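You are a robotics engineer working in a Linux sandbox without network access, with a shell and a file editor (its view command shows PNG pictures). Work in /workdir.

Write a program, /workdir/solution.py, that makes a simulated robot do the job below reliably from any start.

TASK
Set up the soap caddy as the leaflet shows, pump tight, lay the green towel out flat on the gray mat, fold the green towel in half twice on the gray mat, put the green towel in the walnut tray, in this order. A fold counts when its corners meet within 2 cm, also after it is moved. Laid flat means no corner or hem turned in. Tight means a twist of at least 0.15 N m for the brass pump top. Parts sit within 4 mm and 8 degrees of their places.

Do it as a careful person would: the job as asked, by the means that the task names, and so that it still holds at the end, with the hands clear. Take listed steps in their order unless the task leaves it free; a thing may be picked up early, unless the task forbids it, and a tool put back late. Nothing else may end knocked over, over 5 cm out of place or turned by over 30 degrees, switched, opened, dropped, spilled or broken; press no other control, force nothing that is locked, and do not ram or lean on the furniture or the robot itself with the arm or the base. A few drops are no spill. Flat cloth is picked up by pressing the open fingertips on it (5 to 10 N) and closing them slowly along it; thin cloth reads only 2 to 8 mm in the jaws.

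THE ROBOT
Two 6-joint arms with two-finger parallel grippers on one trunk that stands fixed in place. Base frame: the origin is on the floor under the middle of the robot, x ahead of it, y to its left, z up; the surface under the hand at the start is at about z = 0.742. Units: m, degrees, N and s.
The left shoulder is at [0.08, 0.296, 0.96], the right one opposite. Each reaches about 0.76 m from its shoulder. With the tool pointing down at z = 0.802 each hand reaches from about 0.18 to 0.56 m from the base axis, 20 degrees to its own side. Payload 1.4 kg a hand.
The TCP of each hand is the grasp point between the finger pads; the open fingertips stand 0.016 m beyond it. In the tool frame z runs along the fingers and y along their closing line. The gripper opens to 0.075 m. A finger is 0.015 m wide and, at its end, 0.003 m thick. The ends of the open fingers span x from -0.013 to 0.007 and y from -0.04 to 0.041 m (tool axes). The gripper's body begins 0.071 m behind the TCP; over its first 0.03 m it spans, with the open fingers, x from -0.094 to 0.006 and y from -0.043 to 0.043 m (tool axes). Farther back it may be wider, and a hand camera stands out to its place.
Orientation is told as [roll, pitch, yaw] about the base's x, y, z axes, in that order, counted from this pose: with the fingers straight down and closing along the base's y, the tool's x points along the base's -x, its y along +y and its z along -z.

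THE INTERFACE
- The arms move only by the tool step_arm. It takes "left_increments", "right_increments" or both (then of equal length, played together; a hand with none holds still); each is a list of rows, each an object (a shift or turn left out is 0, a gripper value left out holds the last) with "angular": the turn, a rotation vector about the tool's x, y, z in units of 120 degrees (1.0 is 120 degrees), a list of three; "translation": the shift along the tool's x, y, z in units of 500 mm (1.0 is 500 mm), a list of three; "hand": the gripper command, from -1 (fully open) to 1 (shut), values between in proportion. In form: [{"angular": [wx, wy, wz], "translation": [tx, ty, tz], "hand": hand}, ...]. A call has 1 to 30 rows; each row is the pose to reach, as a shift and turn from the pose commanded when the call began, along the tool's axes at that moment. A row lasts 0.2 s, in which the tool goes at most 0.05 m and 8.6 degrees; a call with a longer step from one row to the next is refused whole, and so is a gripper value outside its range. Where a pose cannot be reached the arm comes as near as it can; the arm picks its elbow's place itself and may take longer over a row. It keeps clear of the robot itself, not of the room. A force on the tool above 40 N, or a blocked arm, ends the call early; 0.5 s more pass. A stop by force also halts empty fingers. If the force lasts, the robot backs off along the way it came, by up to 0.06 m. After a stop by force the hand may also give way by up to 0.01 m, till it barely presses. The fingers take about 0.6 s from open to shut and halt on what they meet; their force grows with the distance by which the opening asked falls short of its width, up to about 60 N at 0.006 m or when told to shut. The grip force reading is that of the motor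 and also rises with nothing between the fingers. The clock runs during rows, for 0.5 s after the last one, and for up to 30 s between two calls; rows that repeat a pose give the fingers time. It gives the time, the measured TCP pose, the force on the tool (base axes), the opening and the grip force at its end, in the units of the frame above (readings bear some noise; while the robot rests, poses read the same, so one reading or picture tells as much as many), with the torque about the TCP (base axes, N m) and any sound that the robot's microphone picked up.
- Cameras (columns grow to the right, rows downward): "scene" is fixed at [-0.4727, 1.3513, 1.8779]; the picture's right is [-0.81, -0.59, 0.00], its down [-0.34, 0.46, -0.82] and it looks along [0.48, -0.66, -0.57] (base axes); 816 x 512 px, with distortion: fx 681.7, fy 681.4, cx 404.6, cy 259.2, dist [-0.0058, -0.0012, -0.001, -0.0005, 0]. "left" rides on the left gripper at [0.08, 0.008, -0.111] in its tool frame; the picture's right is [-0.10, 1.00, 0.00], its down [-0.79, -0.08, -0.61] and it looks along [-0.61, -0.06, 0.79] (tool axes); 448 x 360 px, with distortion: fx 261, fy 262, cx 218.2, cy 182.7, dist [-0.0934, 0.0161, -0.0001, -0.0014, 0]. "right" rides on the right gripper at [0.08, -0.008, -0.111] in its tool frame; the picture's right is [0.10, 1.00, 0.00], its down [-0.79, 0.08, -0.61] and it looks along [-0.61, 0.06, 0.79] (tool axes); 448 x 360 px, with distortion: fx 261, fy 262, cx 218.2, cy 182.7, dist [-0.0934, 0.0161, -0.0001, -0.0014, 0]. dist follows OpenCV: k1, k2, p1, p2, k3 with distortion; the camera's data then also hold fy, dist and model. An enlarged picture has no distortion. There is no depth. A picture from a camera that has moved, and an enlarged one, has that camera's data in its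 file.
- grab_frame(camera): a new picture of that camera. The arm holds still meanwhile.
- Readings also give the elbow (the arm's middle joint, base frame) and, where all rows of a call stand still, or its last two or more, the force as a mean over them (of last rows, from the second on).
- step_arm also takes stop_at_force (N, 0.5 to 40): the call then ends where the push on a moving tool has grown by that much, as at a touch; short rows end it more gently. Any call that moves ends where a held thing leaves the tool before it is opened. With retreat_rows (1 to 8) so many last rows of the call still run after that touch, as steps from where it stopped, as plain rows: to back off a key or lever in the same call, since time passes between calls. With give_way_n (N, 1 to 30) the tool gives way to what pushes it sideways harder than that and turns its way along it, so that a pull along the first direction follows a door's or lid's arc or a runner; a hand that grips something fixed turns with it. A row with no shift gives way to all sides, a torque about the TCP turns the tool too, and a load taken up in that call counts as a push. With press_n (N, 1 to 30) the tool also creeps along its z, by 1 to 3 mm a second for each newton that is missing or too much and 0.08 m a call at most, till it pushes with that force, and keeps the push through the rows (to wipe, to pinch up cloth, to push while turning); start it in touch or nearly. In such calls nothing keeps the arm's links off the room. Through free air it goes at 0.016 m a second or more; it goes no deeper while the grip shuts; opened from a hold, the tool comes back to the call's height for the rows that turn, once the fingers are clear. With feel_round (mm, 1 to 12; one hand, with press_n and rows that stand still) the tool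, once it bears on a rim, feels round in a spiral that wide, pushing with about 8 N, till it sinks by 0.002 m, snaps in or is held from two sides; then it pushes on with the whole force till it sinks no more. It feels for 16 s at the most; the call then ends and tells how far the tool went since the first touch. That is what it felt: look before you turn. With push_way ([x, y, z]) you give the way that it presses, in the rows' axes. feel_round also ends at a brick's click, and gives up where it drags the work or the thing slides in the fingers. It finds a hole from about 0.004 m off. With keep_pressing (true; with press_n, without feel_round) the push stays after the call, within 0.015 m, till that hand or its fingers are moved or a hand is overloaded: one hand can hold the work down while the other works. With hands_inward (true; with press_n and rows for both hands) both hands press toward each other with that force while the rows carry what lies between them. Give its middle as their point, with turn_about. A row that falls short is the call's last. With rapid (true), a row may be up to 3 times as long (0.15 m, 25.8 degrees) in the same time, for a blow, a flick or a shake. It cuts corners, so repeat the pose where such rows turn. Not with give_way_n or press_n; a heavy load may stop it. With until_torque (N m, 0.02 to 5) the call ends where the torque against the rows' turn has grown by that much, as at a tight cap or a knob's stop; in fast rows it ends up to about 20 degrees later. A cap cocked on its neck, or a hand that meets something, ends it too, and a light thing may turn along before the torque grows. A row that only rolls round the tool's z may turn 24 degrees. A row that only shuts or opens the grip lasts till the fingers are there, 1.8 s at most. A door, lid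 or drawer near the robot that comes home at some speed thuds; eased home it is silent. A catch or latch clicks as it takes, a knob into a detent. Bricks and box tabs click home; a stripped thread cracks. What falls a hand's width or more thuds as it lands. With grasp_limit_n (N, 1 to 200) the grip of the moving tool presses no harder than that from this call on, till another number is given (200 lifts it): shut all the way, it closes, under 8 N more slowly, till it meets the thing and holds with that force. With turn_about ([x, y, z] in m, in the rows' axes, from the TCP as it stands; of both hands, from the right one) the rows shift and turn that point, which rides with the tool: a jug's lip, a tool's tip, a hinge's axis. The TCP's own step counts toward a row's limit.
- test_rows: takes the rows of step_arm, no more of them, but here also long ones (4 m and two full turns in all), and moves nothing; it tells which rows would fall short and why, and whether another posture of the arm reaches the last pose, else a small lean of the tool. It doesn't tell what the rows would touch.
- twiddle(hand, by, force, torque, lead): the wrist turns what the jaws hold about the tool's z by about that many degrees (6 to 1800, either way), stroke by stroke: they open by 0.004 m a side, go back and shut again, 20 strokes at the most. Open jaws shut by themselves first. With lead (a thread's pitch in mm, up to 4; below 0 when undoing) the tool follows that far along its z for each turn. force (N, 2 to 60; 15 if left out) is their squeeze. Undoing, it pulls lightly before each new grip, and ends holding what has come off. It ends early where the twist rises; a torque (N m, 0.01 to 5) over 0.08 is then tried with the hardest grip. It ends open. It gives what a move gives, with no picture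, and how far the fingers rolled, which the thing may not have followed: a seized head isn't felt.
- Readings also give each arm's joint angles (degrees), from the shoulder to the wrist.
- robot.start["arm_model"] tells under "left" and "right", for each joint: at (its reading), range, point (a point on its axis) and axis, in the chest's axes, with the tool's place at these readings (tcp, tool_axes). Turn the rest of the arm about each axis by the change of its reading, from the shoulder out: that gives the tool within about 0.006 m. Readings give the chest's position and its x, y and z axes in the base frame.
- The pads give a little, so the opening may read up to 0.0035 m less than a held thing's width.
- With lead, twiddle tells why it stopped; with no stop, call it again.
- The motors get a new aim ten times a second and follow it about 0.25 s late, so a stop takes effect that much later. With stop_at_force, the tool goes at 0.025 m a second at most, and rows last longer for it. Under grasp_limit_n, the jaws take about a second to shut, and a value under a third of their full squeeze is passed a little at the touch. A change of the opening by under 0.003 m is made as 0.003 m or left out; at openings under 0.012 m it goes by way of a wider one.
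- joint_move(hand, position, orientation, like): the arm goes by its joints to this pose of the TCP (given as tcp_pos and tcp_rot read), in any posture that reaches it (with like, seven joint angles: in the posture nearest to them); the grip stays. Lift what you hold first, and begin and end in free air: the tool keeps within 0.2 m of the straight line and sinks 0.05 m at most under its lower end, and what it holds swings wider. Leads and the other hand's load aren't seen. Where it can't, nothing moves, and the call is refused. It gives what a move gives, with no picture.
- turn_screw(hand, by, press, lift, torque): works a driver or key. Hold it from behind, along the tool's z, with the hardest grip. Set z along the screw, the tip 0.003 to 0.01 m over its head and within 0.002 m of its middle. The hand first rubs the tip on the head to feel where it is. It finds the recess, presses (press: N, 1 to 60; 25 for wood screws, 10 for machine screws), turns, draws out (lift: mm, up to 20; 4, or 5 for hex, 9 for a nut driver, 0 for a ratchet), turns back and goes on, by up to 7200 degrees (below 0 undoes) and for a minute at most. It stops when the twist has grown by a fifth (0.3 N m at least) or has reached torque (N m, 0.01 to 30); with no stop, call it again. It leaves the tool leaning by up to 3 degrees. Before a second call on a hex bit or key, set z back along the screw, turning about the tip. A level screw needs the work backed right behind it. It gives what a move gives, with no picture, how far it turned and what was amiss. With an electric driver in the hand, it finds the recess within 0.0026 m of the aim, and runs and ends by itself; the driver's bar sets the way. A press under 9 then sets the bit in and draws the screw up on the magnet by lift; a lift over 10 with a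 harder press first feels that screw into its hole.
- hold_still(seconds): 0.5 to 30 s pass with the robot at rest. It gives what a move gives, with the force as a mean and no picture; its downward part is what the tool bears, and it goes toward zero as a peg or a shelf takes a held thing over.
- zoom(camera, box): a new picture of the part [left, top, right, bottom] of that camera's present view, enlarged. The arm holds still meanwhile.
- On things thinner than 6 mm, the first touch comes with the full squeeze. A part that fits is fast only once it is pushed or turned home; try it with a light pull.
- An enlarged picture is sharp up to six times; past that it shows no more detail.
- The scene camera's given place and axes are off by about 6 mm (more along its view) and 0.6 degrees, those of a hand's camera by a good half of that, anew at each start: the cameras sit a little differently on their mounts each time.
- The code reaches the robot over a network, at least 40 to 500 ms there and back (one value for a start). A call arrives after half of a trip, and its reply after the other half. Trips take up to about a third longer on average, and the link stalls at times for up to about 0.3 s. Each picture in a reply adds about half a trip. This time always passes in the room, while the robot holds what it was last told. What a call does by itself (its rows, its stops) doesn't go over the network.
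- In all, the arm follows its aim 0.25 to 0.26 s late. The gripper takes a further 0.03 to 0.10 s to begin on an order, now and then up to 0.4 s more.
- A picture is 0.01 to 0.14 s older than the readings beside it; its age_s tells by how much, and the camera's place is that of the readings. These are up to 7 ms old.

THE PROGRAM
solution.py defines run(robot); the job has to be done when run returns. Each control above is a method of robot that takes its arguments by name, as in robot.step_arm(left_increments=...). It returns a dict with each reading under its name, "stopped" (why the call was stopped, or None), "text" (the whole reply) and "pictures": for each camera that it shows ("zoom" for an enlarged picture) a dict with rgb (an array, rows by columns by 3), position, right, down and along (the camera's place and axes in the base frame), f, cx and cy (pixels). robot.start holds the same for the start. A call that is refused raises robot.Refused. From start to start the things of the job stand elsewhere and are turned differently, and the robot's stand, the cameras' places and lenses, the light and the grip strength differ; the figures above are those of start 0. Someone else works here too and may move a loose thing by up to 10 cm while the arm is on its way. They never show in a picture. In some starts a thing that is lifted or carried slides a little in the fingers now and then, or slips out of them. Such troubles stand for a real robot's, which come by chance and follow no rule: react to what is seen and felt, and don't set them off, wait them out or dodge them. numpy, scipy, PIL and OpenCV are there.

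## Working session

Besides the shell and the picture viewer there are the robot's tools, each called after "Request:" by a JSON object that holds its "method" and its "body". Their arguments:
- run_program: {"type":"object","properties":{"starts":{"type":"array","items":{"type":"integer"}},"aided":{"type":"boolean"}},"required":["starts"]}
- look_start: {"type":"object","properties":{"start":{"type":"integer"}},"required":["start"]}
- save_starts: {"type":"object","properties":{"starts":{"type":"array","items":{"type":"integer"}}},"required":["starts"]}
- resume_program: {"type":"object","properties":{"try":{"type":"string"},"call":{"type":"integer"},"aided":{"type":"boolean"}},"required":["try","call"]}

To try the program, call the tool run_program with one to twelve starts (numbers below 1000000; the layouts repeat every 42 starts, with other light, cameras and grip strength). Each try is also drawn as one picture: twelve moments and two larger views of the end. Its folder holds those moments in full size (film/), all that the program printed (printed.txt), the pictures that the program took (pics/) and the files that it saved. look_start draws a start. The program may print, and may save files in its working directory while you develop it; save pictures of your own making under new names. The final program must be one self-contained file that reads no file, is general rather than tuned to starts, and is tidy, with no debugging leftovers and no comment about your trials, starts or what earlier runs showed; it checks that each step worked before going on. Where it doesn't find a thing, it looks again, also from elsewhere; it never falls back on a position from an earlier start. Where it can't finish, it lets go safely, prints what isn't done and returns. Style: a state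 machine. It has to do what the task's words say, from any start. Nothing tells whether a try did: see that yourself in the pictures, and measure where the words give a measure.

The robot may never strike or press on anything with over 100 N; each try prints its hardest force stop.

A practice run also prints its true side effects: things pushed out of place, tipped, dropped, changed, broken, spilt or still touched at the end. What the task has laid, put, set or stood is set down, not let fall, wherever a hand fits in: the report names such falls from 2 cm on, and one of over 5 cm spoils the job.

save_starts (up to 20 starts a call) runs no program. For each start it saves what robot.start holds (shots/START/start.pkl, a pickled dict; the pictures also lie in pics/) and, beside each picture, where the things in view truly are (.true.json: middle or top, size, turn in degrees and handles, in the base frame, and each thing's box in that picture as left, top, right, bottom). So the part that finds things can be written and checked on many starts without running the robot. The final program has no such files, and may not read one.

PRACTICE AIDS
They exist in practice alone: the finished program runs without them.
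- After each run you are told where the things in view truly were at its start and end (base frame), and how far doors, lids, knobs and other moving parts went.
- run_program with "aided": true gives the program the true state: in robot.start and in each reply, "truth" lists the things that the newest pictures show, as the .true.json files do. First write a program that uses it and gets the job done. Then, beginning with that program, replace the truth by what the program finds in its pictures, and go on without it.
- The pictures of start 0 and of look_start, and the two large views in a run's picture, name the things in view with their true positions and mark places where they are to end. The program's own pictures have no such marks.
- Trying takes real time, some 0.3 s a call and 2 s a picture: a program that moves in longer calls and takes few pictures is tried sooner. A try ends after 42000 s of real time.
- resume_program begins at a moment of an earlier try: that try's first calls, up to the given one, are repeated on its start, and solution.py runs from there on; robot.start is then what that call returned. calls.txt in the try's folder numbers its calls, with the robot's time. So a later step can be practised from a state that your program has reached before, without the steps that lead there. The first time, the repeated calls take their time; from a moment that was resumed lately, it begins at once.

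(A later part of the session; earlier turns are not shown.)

```bash
cd /workdir; wc -l dev/src/*; ls dev
```

```text
   236 dev/src/10_geometry.py
   246 dev/src/20_things.py
   474 dev/src/30_vision.py
   312 dev/src/40_motion.py
   224 dev/src/50_scout.py
   373 dev/src/60_parts.py
   288 dev/src/70_cloth.py
   274 dev/src/80_towel.py
   178 dev/src/90_job.py
  2605 total
a.png
a_.py
b.png
build.py
c10.py
c11.py
c12.py
c4.py
c5.py
c6.pkl
c6.py
c6_2.pkl
c6_21.pkl
c7.py
c8.py
c9.py
cal1.py
cal2.py
cal3.py
cal_006_start0.pkl
col.py
cr.py
dry.py
e1.py
ed.py
f0.py
f0b.py
f0c.py
f1.py
f1b.py
f1c.py
f2.py
f3.py
fits.py
flat.py
fric.py
g10.png
g11.png
g12.png
g13.png
g30.png
g31.png
g32.png
g33.png
geo.py
held.py
lg.py
lib0.py
lq.py
mk.sh
mont.py
o1.py
o2.py
o3.py
o4.py
o5.py
o6.py
o7.py
o8.py
ov.py
pk.py
pl.py
pp.py
pv.py
rec.py
rect.py
replay.py
rj.py
rv.py
seq.sh
sheet.py
sheet0.png
sheet12.png
sheet18.png
sheet6.png
sol.py
sol_024.py
src
src_052
src_053
src_056
src_057
stops.py
t_a.py
t_b.py
t_c.py
t_caddy.py
t_cal.py
t_job.py
t_parts.py
t_sweep.py
t_towel.py
table.py
tc.py
tq.py
tq2.py
tr.py
tt.py
tv1.py
tv2.py
tv3.py
v.sh
x.py
x2.py
zq.py
zs.py
```

```bash
cd /workdir/dev; cat src/80_towel.py src/90_job.py
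```

```text
# ---------------------------------------------------------------- spreading, folding and stowing the towel

HANDY_REACH = 0.42
NEAREST_HEM = 0.222


class Laundry:
    """The steps with the towel. Paths are given as (ahead, left, up) from the middle of the working place."""

    def __init__(self, body, scout):
        self.body, self.scout, self.hands = body, scout, Hands(body)
        self.mat, self.tray = body.things['mat'], body.things['tray']
        self.both = (body.left, body.right)

    def centre(self):
        """Where the flat towel's middle is to lie: on the mat, as handy for the arms as that allows."""
        middle = on_mat(self.mat.pose[:3, 3])
        return middle + np.clip((HANDY_REACH * AHEAD - middle) * [0.35, 0.1, 0], -0.015, 0.022)

    def lies_well(self, patch):
        """Whether the towel is on the mat, and not too near the robot for upright hands."""
        return patch.overhang(self.mat.pose, MAT_SIZE) < 0.014 and patch.outline[:, 0].min() > NEAREST_HEM

    def span(self):
        return norm(fingertips(self.body.left) - fingertips(self.body.right))

    def look(self, layers=1):
        """The towel on the mat, as both cameras show it."""
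        crossing_first = sorted(self.both, key=lambda arm: arm.way * (fingertips(arm) - self.centre())[1])
        views = [self.hands.lookout(arm) for arm in crossing_first]
        patch = self.hands.patch(views, self.centre(), layers)
        if len(patch.unsure):
            views += [self.hands.lookout(arm, 20 * DEG) for arm in self.both]
            patch = self.hands.patch(views, self.centre(), layers)
        return patch

    def look_at(self, arm, place, layers):
        views = []
        for distance in (0.32, 0.3):
            self.body.aim(arm, on_mat(place, 0.02), distance, views, 25 * DEG)
            views.append(self.body.picture(arm))
        return self.hands.patch(views, place, layers)

    def locate(self, layers):
        """The towel wherever it lies: on the mat, else as the hand on its side of the table sees it."""
        patch = self.look(layers)
        if patch.area > 0.006 and abs(patch.middle[1] - self.centre()[1]) < 0.19:
            return patch
        for arm in self.both[::-1]:
            self.hands.stand_by(self.body.other(arm))
            patch = self.hands.patch(self.scout.sweep(arm), self.centre() + [0.1, 0.3 * arm.way, 0], 4)
            if patch.area > 0.006:
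                return self.look_at(arm, patch.middle, 4)
        raise Setback('the towel was not found')

    def lead_both(self, path, span, toe=None, pace=0.025):
        """Leads the hands abreast along a path of (ahead, up), turning them outward to the toe (degrees)."""
        points = self.centre() + np.insert(path, 1, 0, axis=1)
        yaws = None if toe is None else {arm: arm.way * toe * DEG for arm in self.both}
        self.hands.lead({arm: points + span / 2 * arm.way * LEFT for arm in self.both}, yaws, pace)

    def stretch(self, ahead, height, most, toe):
        """Brings the hands abreast and draws them apart until the cloth between them is taut."""
        self.lead_both([(ahead, height)], self.span(), toe)
        while self.span() < most - 0.02:
            before = self.span()
            self.lead_both([(ahead, height)], min(before + 0.045, most))
            print(' span', round(self.span() * 1e3), end='')  # DEV
            if self.span() < before + 0.015:
                break

    def put_down(self):
        """Lowers what the hands hold of the towel, away from the caddy and the table's edge."""
        places = {arm: fingertips(arm) - self.centre() for arm in self.both if not arm.opening and arm.width > EMPTY}
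        for arm in [arm for arm, place in places.items() if place[2] < 0.04]:
            self.hands.let_go([arm])
            self.hands.stand_by(arm)
            del places[arm]
        for arm, place in places.items():
            if place[2] > 0.2 and len(places) == 1:
                place[:2] = -0.04, 0.13 * arm.way
        if places:
            self.hands.lead({arm: [self.centre() + np.clip(place, [-0.1, -1, 0], [0.12, 0.19, 0.03])]
                             for arm, place in places.items()})
            self.hands.let_go(places)

    def take_heap(self, patch, by_its_top):
        """Pinches the towel as it lies: by its top, or by a tip or an edge that is easy to get at. Gives the arm."""
        hands, random, aside = self.hands, self.body.random, patch.middle[1] - self.centre()[1]
        arm = self.body.left if (patch.middle[1] if abs(aside) < 0.15 else aside) > 0 else self.body.right
        hands.stand_by(self.body.other(arm))
        if by_its_top:
            hands.pinch({arm: hands.poise(arm, on_mat(patch.middle, 0.02), [arm.outward(patch.middle)], 0.04)})
            return arm
        tips = patch.sharp_corners() + [patch.corner(-heading(arm.outward(patch.middle) + random.normal() / 2))]
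        costs = [hands.approaches(arm, *corner_pinch(tip))[1].min() + 0.4 * rank + 1.2 * random.random()
                 for rank, tip in enumerate(tips)]
        costs[-1] += 1
        print('tips', np.array(costs))  # DEV
        hands.pinch({arm: hands.poise_at_corner(arm, tips[np.argmin(costs)])})
        return arm

    def trail(self, arm):
        """Lets the towel hang from one hand, then lays it out toward that hand's side, its lowest corner trailing."""
        hands, side, here = self.hands, arm.way * LEFT, on_mat(fingertips(arm))
        middle = self.centre() + [-0.04, 0.01 if arm.way > 0 else -0.06, 0]
        inward = unit(middle - here)
        lift = [here + 0.04 * inward + 0.2 * UP, here + 0.12 * inward + 0.34 * UP, middle - 0.18 * side + 0.4 * UP]
        hands.lead({arm: lift}, {arm: -50 * arm.way * DEG})
        arc = [middle + out * side + up * UP for out, up in ((-0.12, 0.36), (0.04, 0.24), (0.18, 0.1))]
        hands.lead({arm: arc}, {arm: -70 * arm.way * DEG})

    def take_tail(self, arm):
        """Pinches the tip that trails on this hand's side while the other hand holds the towel."""
        for last in (False, True):
            tail = self.hands.patch([self.hands.lookout(arm)], self.centre()).corner(arm.way * LEFT)
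            if norm(tail[0] - fingertips(self.body.other(arm))) < 0.19:
                raise Setback('the towel hangs in a lump')
            try:
                return self.hands.pinch({arm: self.hands.poise_at_corner(arm, tail)})
            except Setback:
                if last:
                    raise
                self.hands.let_go([arm])

    def shake_out(self, patch, by_its_top):
        """Passes the towel from hand to hand until they hold opposite corners, and lays it down doubled."""
        arm = self.take_heap(patch, by_its_top)
        for passes_left in range(6, -1, -1):
            self.trail(arm)
            self.take_tail(self.body.other(arm))
            note(self, 'trail %s %.3f' % (arm.side, self.span()))  # DEV
            self.stretch(-0.03, 0.1, 0.43, -35)
            note(self, 'stretched %.3f' % self.span())  # DEV
            if self.span() > 0.39 or not passes_left:
                break
            self.lead_both([(-0.03, 0.035)], self.span() - 0.01)
            self.hands.let_go([arm])
            self.hands.stand_by(arm)
            arm = self.body.other(arm)
        span = self.span() - 0.006
        self.lead_both([(0, 0.24), (0.14, 0.24)], span, -50)
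        note(self, 'diagonal %.3f' % self.span(), 1)  # DEV
        arc = [(0.13, 0.215), (0.07, 0.19), (0, 0.15), (-0.07, 0.08), (-0.11, 0.02), (-0.115, 0.006)]
        self.lead_both(arc, span, -70)
        self.hands.let_go(self.both)

    def lay_out(self, edge, way):
        """Lifts the towel by the corners of a long edge and lays it down in a shallow arc, ahead (1) or back (-1)."""
        hands, normal = self.hands, np.cross(edge[0][0] - edge[1][0], UP)
        hands.pinch({arm: hands.poise_at_corner(arm, corner, bearing(normal) + arm.way * way * 35 * DEG)
                     for arm, corner in zip(self.both, edge)})
        note(self, 'edge %d' % way)  # DEV
        hands.lead({arm: [fingertips(arm) + 0.08 * UP] for arm in self.both})
        self.stretch(0, 0.25, 0.34, 20 * way)
        span = self.span() - 0.003
        self.lead_both([(-0.14 * way, 0.25)], span)
        note(self, 'hang %.3f' % self.span(), 1)  # DEV
        arc = np.array([(-0.135, 0.22), (-0.07, 0.19), (0, 0.135), (0.06, 0.07), (0.1, 0.02), (0.115, 0.003)])
        self.lead_both(arc * [way, 1], span, 35 * way)
        hands.let_go(self.both)

    def folder(self):
        """The arm that reaches farther across the mat."""
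        return self.body.left if self.centre()[1] > 0.03 else self.body.right

    def far_corner(self, arm, patch, end, moved, layers):
        """The far corner at one end of the towel, which has moved about so far, as this hand's camera shows it."""
        place = patch.square_corner(end, 1) + moved
        seen = self.hands.patch([self.body.picture(arm)], place, layers, 0.07)
        print(' far', (seen.corner(end * patch.along + patch.across, place)[0] - place)[:2] * 1e3, end='')  # DEV
        return seen.corner(end * patch.along + patch.across, place)[0]

    def check_corner(self, arm, corner, ways, layers):
        """Checks that nothing of a fold reaches far beyond the corner that lies under it, in any of these ways."""
        outline = self.hands.patch([self.body.picture(arm)], corner, layers, 0.05).outline
        print(' beyond', ((outline - corner) @ np.transpose(ways)).max(0) * 1e3, end='')  # DEV
        if ((outline - corner) @ np.transpose(ways)).max() > 0.03:
            raise Setback('the corners do not meet')

    def fold_lengthwise(self, patch):
        """Lays the near edge on the far one with both hands; a far towel is drawn closer on the way.

        The hands stop short by the hem that they hold, which unrolls as they open and go on. The upper
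        layer goes a little aside, as the inside of the second fold will push it out again.
        """
        hands, ahead, poses = Hands(self.body, 25), patch.across, {}
        for arm in self.both:
            tip, outward = patch.square_corner(arm.way, -1), arm.way * patch.along
            pose = hands.poise(arm, on_mat(tip + 0.012 * ahead - 0.02 * outward), [bearing(-outward)], 0.04)
            poses[arm] = shift(hands.drift(arm, tip, outward - ahead)) @ pose
        hands.pinch(poses)
        note(self, 'pinched')  # DEV

        def lead(origins, path):
            hands.lead({arm: [on_mat(origins[arm] + forth * ahead, up) for forth, up in path] for arm in self.both},
                       pace=0.013)

        draw = np.clip(patch.middle[0] + 0.05 - HANDY_REACH, 0, 0.11)
        aside = {arm: between(poses[arm], arm.pose())[0] @ patch.along - 0.018 * arm.way - 0.006 * self.folder().way
                 for arm in self.both}
        lead({arm: fingertips(arm) for arm in self.both}, [(-draw, 0.03), (0.033 - draw, 0.055), (0.113 - draw, 0.09)])
        corners = {arm: self.far_corner(arm, patch, arm.way, -(draw + 0.01) * ahead, 1) for arm in self.both}
        goals = {arm: corners[arm] - (0.037 if arm is self.folder() else 0.033) * ahead + aside[arm] * patch.along
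                 for arm in self.both}
        note(self, 'apex', 1)  # DEV
        lead(goals, [(-0.035, 0.065), (-0.015, 0.045), (0, 0.03)])
        lead(goals, [(0, 0.02)])
        note(self, 'over')  # DEV
        self.body.set_jaws(self.both, 0.03, wait=3)
        lead(goals, [(0.025, 0.022), (0.02, 0.08)])
        for arm in self.both:
            self.check_corner(arm, corners[arm], [ahead, arm.way * patch.along], 2)

    def poise_at_end(self, hands, arm, patch, end, bite, opening, layers, lean=0.0):
        """Gives the pose to pinch the middle of the folded towel's end, the outer finger coming down beside it."""
        outward, mark = end * patch.along, patch.end(end)
        pose = hands.poise(arm, on_mat(mark - bite * outward), [bearing(patch.across)], opening, end * lean)
        return shift(hands.drift(arm, mark, outward, layers) @ outward * outward) @ pose

    def fold_across(self, patch):
        """Lays one end on the other with one hand, far corner over far corner, drawing the towel within reach."""
        hands, arm = Hands(self.body, 10), self.folder()
        onward = -arm.way * patch.along
        hands.stand_by(self.body.other(arm))
        pose = self.poise_at_end(hands, arm, patch, arm.way, 0.012, 0.055, 2)
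        corner = self.far_corner(arm, patch, arm.way, 0, 2)
        hands.pinch({arm: pose})
        aside = (fingertips(arm) - corner) @ patch.across * patch.across
        note(self, 'pinched %.1f' % (norm(aside) * 1e3))  # DEV

        def lead(origin, path):
            hands.lead({arm: [on_mat(origin + aside + forth * onward, up) for forth, up in path]}, pace=0.015)

        draw = np.clip(abs(patch.end(-arm.way)[1] - ARM_BASE[arm.side][1]) - 0.39, 0, 0.09)
        lead(corner, [(0.01 - draw / 3, 0.04), (0.02 - draw, 0.06), (0.12 - draw, 0.11), (0.18 - draw, 0.135),
                      (0.25 - draw, 0.095)])
        corner = self.far_corner(arm, patch, -arm.way, -draw * onward, 2)
        note(self, 'near')  # DEV
        lead(corner, [(-0.036, 0.045)])
        lead(corner, [(-0.034, 0.032)])
        note(self, 'over', 1)  # DEV
        hands.let_go([arm], 0.04)
        self.check_corner(arm, corner, [patch.across, onward], 4)
        peek(self, corner, onward, patch.across)  # DEV

    def look_in_tray(self):
        """Finds the tray anew, and gives what shows of the towel in and around it."""
        arm = self.body.right
        if self.tray.pose is None:
            self.scout.search(arm, self.tray, [])
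        patch = self.look_at(arm, self.tray.centre(), 4)
        if not self.scout.confirm(patch.views[-1:], self.tray):
            self.scout.search(arm, self.tray, patch.views)
        return patch

    def stow(self, patch):
        """Draws the folded towel into the tray by its right end, which keeps its layers in line."""
        hands, arm = self.hands, self.body.right
        hands.stand_by(self.body.left)
        self.look_in_tray()
        hands.pinch({arm: self.poise_at_end(hands, arm, patch, -1, 0.025, OPEN, 4, 14 * DEG)})
        note(self, 'pinched')  # DEV
        swing = wrap(bearing(self.tray.pose[:3, 1]) - bearing(patch.along), np.pi)
        move = shift(self.tray.pose[:3, 3] + [-0.003, 0, 0.006]) @ turn('z', swing) @ shift(-on_mat(patch.middle))
        path = [(0, 0), (0, 0.03), (-0.02, 0.06), (0.13, 0.06), (0.04, 0.05), (0.01, 0.025), (0.01, 0.004)]
        stops = np.array([shift(back * patch.along + up * UP) @ arm.pose() for back, up in path])
        stops[3:] = move @ stops[3:]
        stops = [stop for k, stop in enumerate(stops) if k not in (3, 4) or stop[1, 3] < stops[2, 1, 3]]
        for part in (stops[:-1], stops[-2:]):
            hands.carry({arm: np.vstack([line(a, b, 0.004, 2 * DEG) for a, b in zip(part, part[1:])])}, 0.015)
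        hands.let_go([arm], 0.06)


# ---------------------------------------------------------------- the job

class Job:
    """The state machine. Each state does its step, checks it, and gives the next state.

    The steps with the towel are checked by the state that looks at it. A setback leads through the
    states that free the hands back to the step, which is tried a limited number of times.
    """
    LOOK = 'look at the towel'
    GOALS = ('bottle in its pocket', 'pump on and tight', 'candle in its pocket', 'dish in its pocket',
             'soap in the dish', 'towel flat on the mat', 'first fold', 'second fold', 'towel in the tray')
    CADDY_TRIES, TOWEL_TRIES = 5, 36

    def __init__(self, robot):
        self.body = Body(robot)
        self.scout = Scout(self.body)
        self.fitter = Fitter(self.body, self.scout)
        self.laundry = Laundry(self.body, self.scout)
        self.troubles = (Setback, robot.Refused)
        self.reached, self.resume = 0, None
        self.towel, self.lays, self.folds, self.carries, self.shakes = None, [], 0, 0, 0
        self.caddy_states = {
            'find the things': self.find_things,
            'seat the bottle': lambda: self.seat('bottle', 1, 'seat the pump'),
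            'seat the pump': lambda: self.seat('pump', 1, 'tighten the pump'),
            'tighten the pump': self.tighten_pump,
            'seat the candle': lambda: self.seat('candle', 3, 'seat the dish'),
            'seat the dish': lambda: self.seat('dish', 4, 'seat the soap'),
            'seat the soap': lambda: self.seat('soap', 4, 'check the caddy'),
            'check the caddy': self.check_caddy,
            'find the tray': self.find_tray,
        }
        self.towel_states = {
            self.LOOK: self.look_at_towel,
            'shake the towel out': self.shake_out,
            'open the towel': self.open_out,
            'lay the towel flat': self.lay_flat,
            'fold the towel': self.fold,
            'put the towel in the tray': self.stow,
        }
        self.hand_states = {'set down': self.set_down, 'let go': self.let_go, 'withdraw': self.withdraw}

    def find_things(self):
        self.scout.survey_left()
        return 'seat the bottle'

    def seat(self, name, reached, following):
        if name == 'bottle':
            self.fitter.clear_the_way()
        self.fitter.place(name)
        self.reached = reached
        return following

    def tighten_pump(self):
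        if not self.fitter.tighten():
            return 'seat the bottle'
        self.reached = 2
        return 'seat the candle'

    def check_caddy(self):
        """Looks whether all parts still sit in their places; goes back to the first that does not."""
        doubtful = self.scout.doubtful_parts(self.body.left)
        for name in [name for name in SEATS if name in doubtful]:
            if not self.fitter.is_seated(name):
                self.reached = list(SEATS).index(name)
                return f'seat the {name}'
        self.reached = 5
        return 'find the tray'

    def find_tray(self):
        self.scout.survey_right()
        return self.LOOK

    def look_at_towel(self):
        """Checks the last step with the towel and chooses the one that it needs next."""
        towel = self.towel = self.laundry.locate(2 ** self.folds)
        note(self.laundry, 'look f%d a%.2f %s mis %.0f over %.0f c%d' % (self.folds, towel.share(self.folds), (towel.size * 1e3).round(), towel.misfit(self.folds) * 1e3, towel.overhang(self.laundry.mat.pose, MAT_SIZE) * 1e3, towel.creases(self.folds)), 2)  # DEV
        in_place = self.carries < 3 if self.carries else self.laundry.lies_well(towel)
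        if towel.is_neat(self.folds) and in_place:
            self.reached = 6 + self.folds
            return 'fold the towel' if self.folds < 2 else 'put the towel in the tray'
        self.reached = 5
        if not self.folds and towel.share() > 0.68 and self.lays.count('ahead') < 4:
            return 'lay the towel flat'
        if not self.folds and towel.share() > 0.4 and np.ptp(towel.outline[:, 1]) > 0.36 and not self.lays:
            return 'open the towel'
        return 'shake the towel out'

    def shake_out(self):
        """Starts over with the towel. A packet is taken by its top layer, and so is a lump at every other try."""
        by_its_top = self.towel.share() < 0.35 and (self.folds > 0 or self.shakes % 2 == 1)
        self.lays, self.folds, self.carries, self.shakes = [], 0, 0, self.shakes + 1
        self.laundry.shake_out(self.towel, by_its_top)
        self.shakes = 0
        return self.LOOK

    def open_out(self):
        self.lays.append('open')
        self.laundry.lay_out(self.towel.upper_edge(), 1)
        return self.LOOK

    def lay_flat(self):
        """Lays the towel anew by its far edge; where that edge needs to hang free, once by the near one."""
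        far, near = (norm(left[0] - right[0]) for left, right in map(self.towel.edge, (1, -1)))
        patience = 2 if self.towel.share() > 0.955 else 1
        is_stuck = far < min(near - 0.015, 0.325) or self.lays[-patience:] == ['ahead'] * patience
        way = -1 if is_stuck and self.lays[-1:] != ['back'] else 1
        self.lays.append('ahead' if way > 0 else 'back')
        self.laundry.lay_out(self.towel.edge(way), way)
        return self.LOOK

    def fold(self):
        (self.laundry.fold_across if self.folds else self.laundry.fold_lengthwise)(self.towel)
        self.folds += 1
        return self.LOOK

    def stow(self):
        self.carries += 1
        self.laundry.stow(self.towel)
        towel = self.laundry.look_in_tray()
        note(self.laundry, 'tray a%.2f %s mis %.0f over %.0f at %s' % (towel.share(2), (towel.size * 1e3).round(), towel.misfit(2) * 1e3, towel.overhang(self.laundry.tray.pose, TRAY_SIZE) * 1e3, ((towel.middle - self.laundry.tray.centre())[:2] * 1e3).round()), 2)  # DEV
        if not towel.is_neat(2) or towel.overhang(self.laundry.tray.pose, TRAY_SIZE) > 0.004:
            return self.LOOK
        self.reached = len(self.GOALS)
        return 'withdraw'

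    def set_down(self):
        """Puts down on the mat what the hands still hold."""
        body = self.body
        if self.towel:
            self.laundry.put_down()
        elif body.left.held and body.left.width > 0.012:
            body.rise(body.left)
            self.fitter.set_aside()
        return 'let go'

    def let_go(self):
        """Opens the jaws and lifts them clear; a part that they still hold is let straight down first."""
        body = self.body
        for arm in (body.left, body.right):
            if arm.held and arm.width > 0.012:
                body.glide(arm, raised(arm.pose(), TABLE - arm.held.foot()), pace=0.005, stop_at_force=12)
            if arm.held:
                arm.held.pose, arm.held = None, None
            if not arm.opening:
                body.set_jaws([arm], min(OPEN, arm.width + 0.012))
            if arm.pose()[2, 3] < TABLE + 0.15:
                body.rise(arm, 0.08)
        return self.resume

    def withdraw(self):
        for arm in (self.body.right, self.body.left):
            self.body.park(arm)

    def after_setback(self, state):
        if state in self.hand_states:
            return {'set down': 'let go', 'let go': self.resume, 'withdraw': None}[state]
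        self.resume = state if state in self.caddy_states else self.LOOK
        return 'set down'

    def run(self, state='find the things'):
        states, tries = {**self.caddy_states, **self.towel_states, **self.hand_states}, Counter()
        while state:
            tries[state] += state not in self.hand_states
            if tries[state] > (self.CADDY_TRIES if state in self.caddy_states else self.TOWEL_TRIES):
                state = 'withdraw'
            try:
                checkpoint(self.body, state, lays=self.lays, folds=self.folds)  # DEV
                state = states[state]()
            except self.troubles as trouble:
                print(f'Setback in "{state}": {trouble}')
                state = self.after_setback(state)
        missing = self.GOALS[self.reached:]
        print('Not done: ' + ', '.join(missing) if missing else 'All done')


def run(robot):
    Job(robot).run()
```

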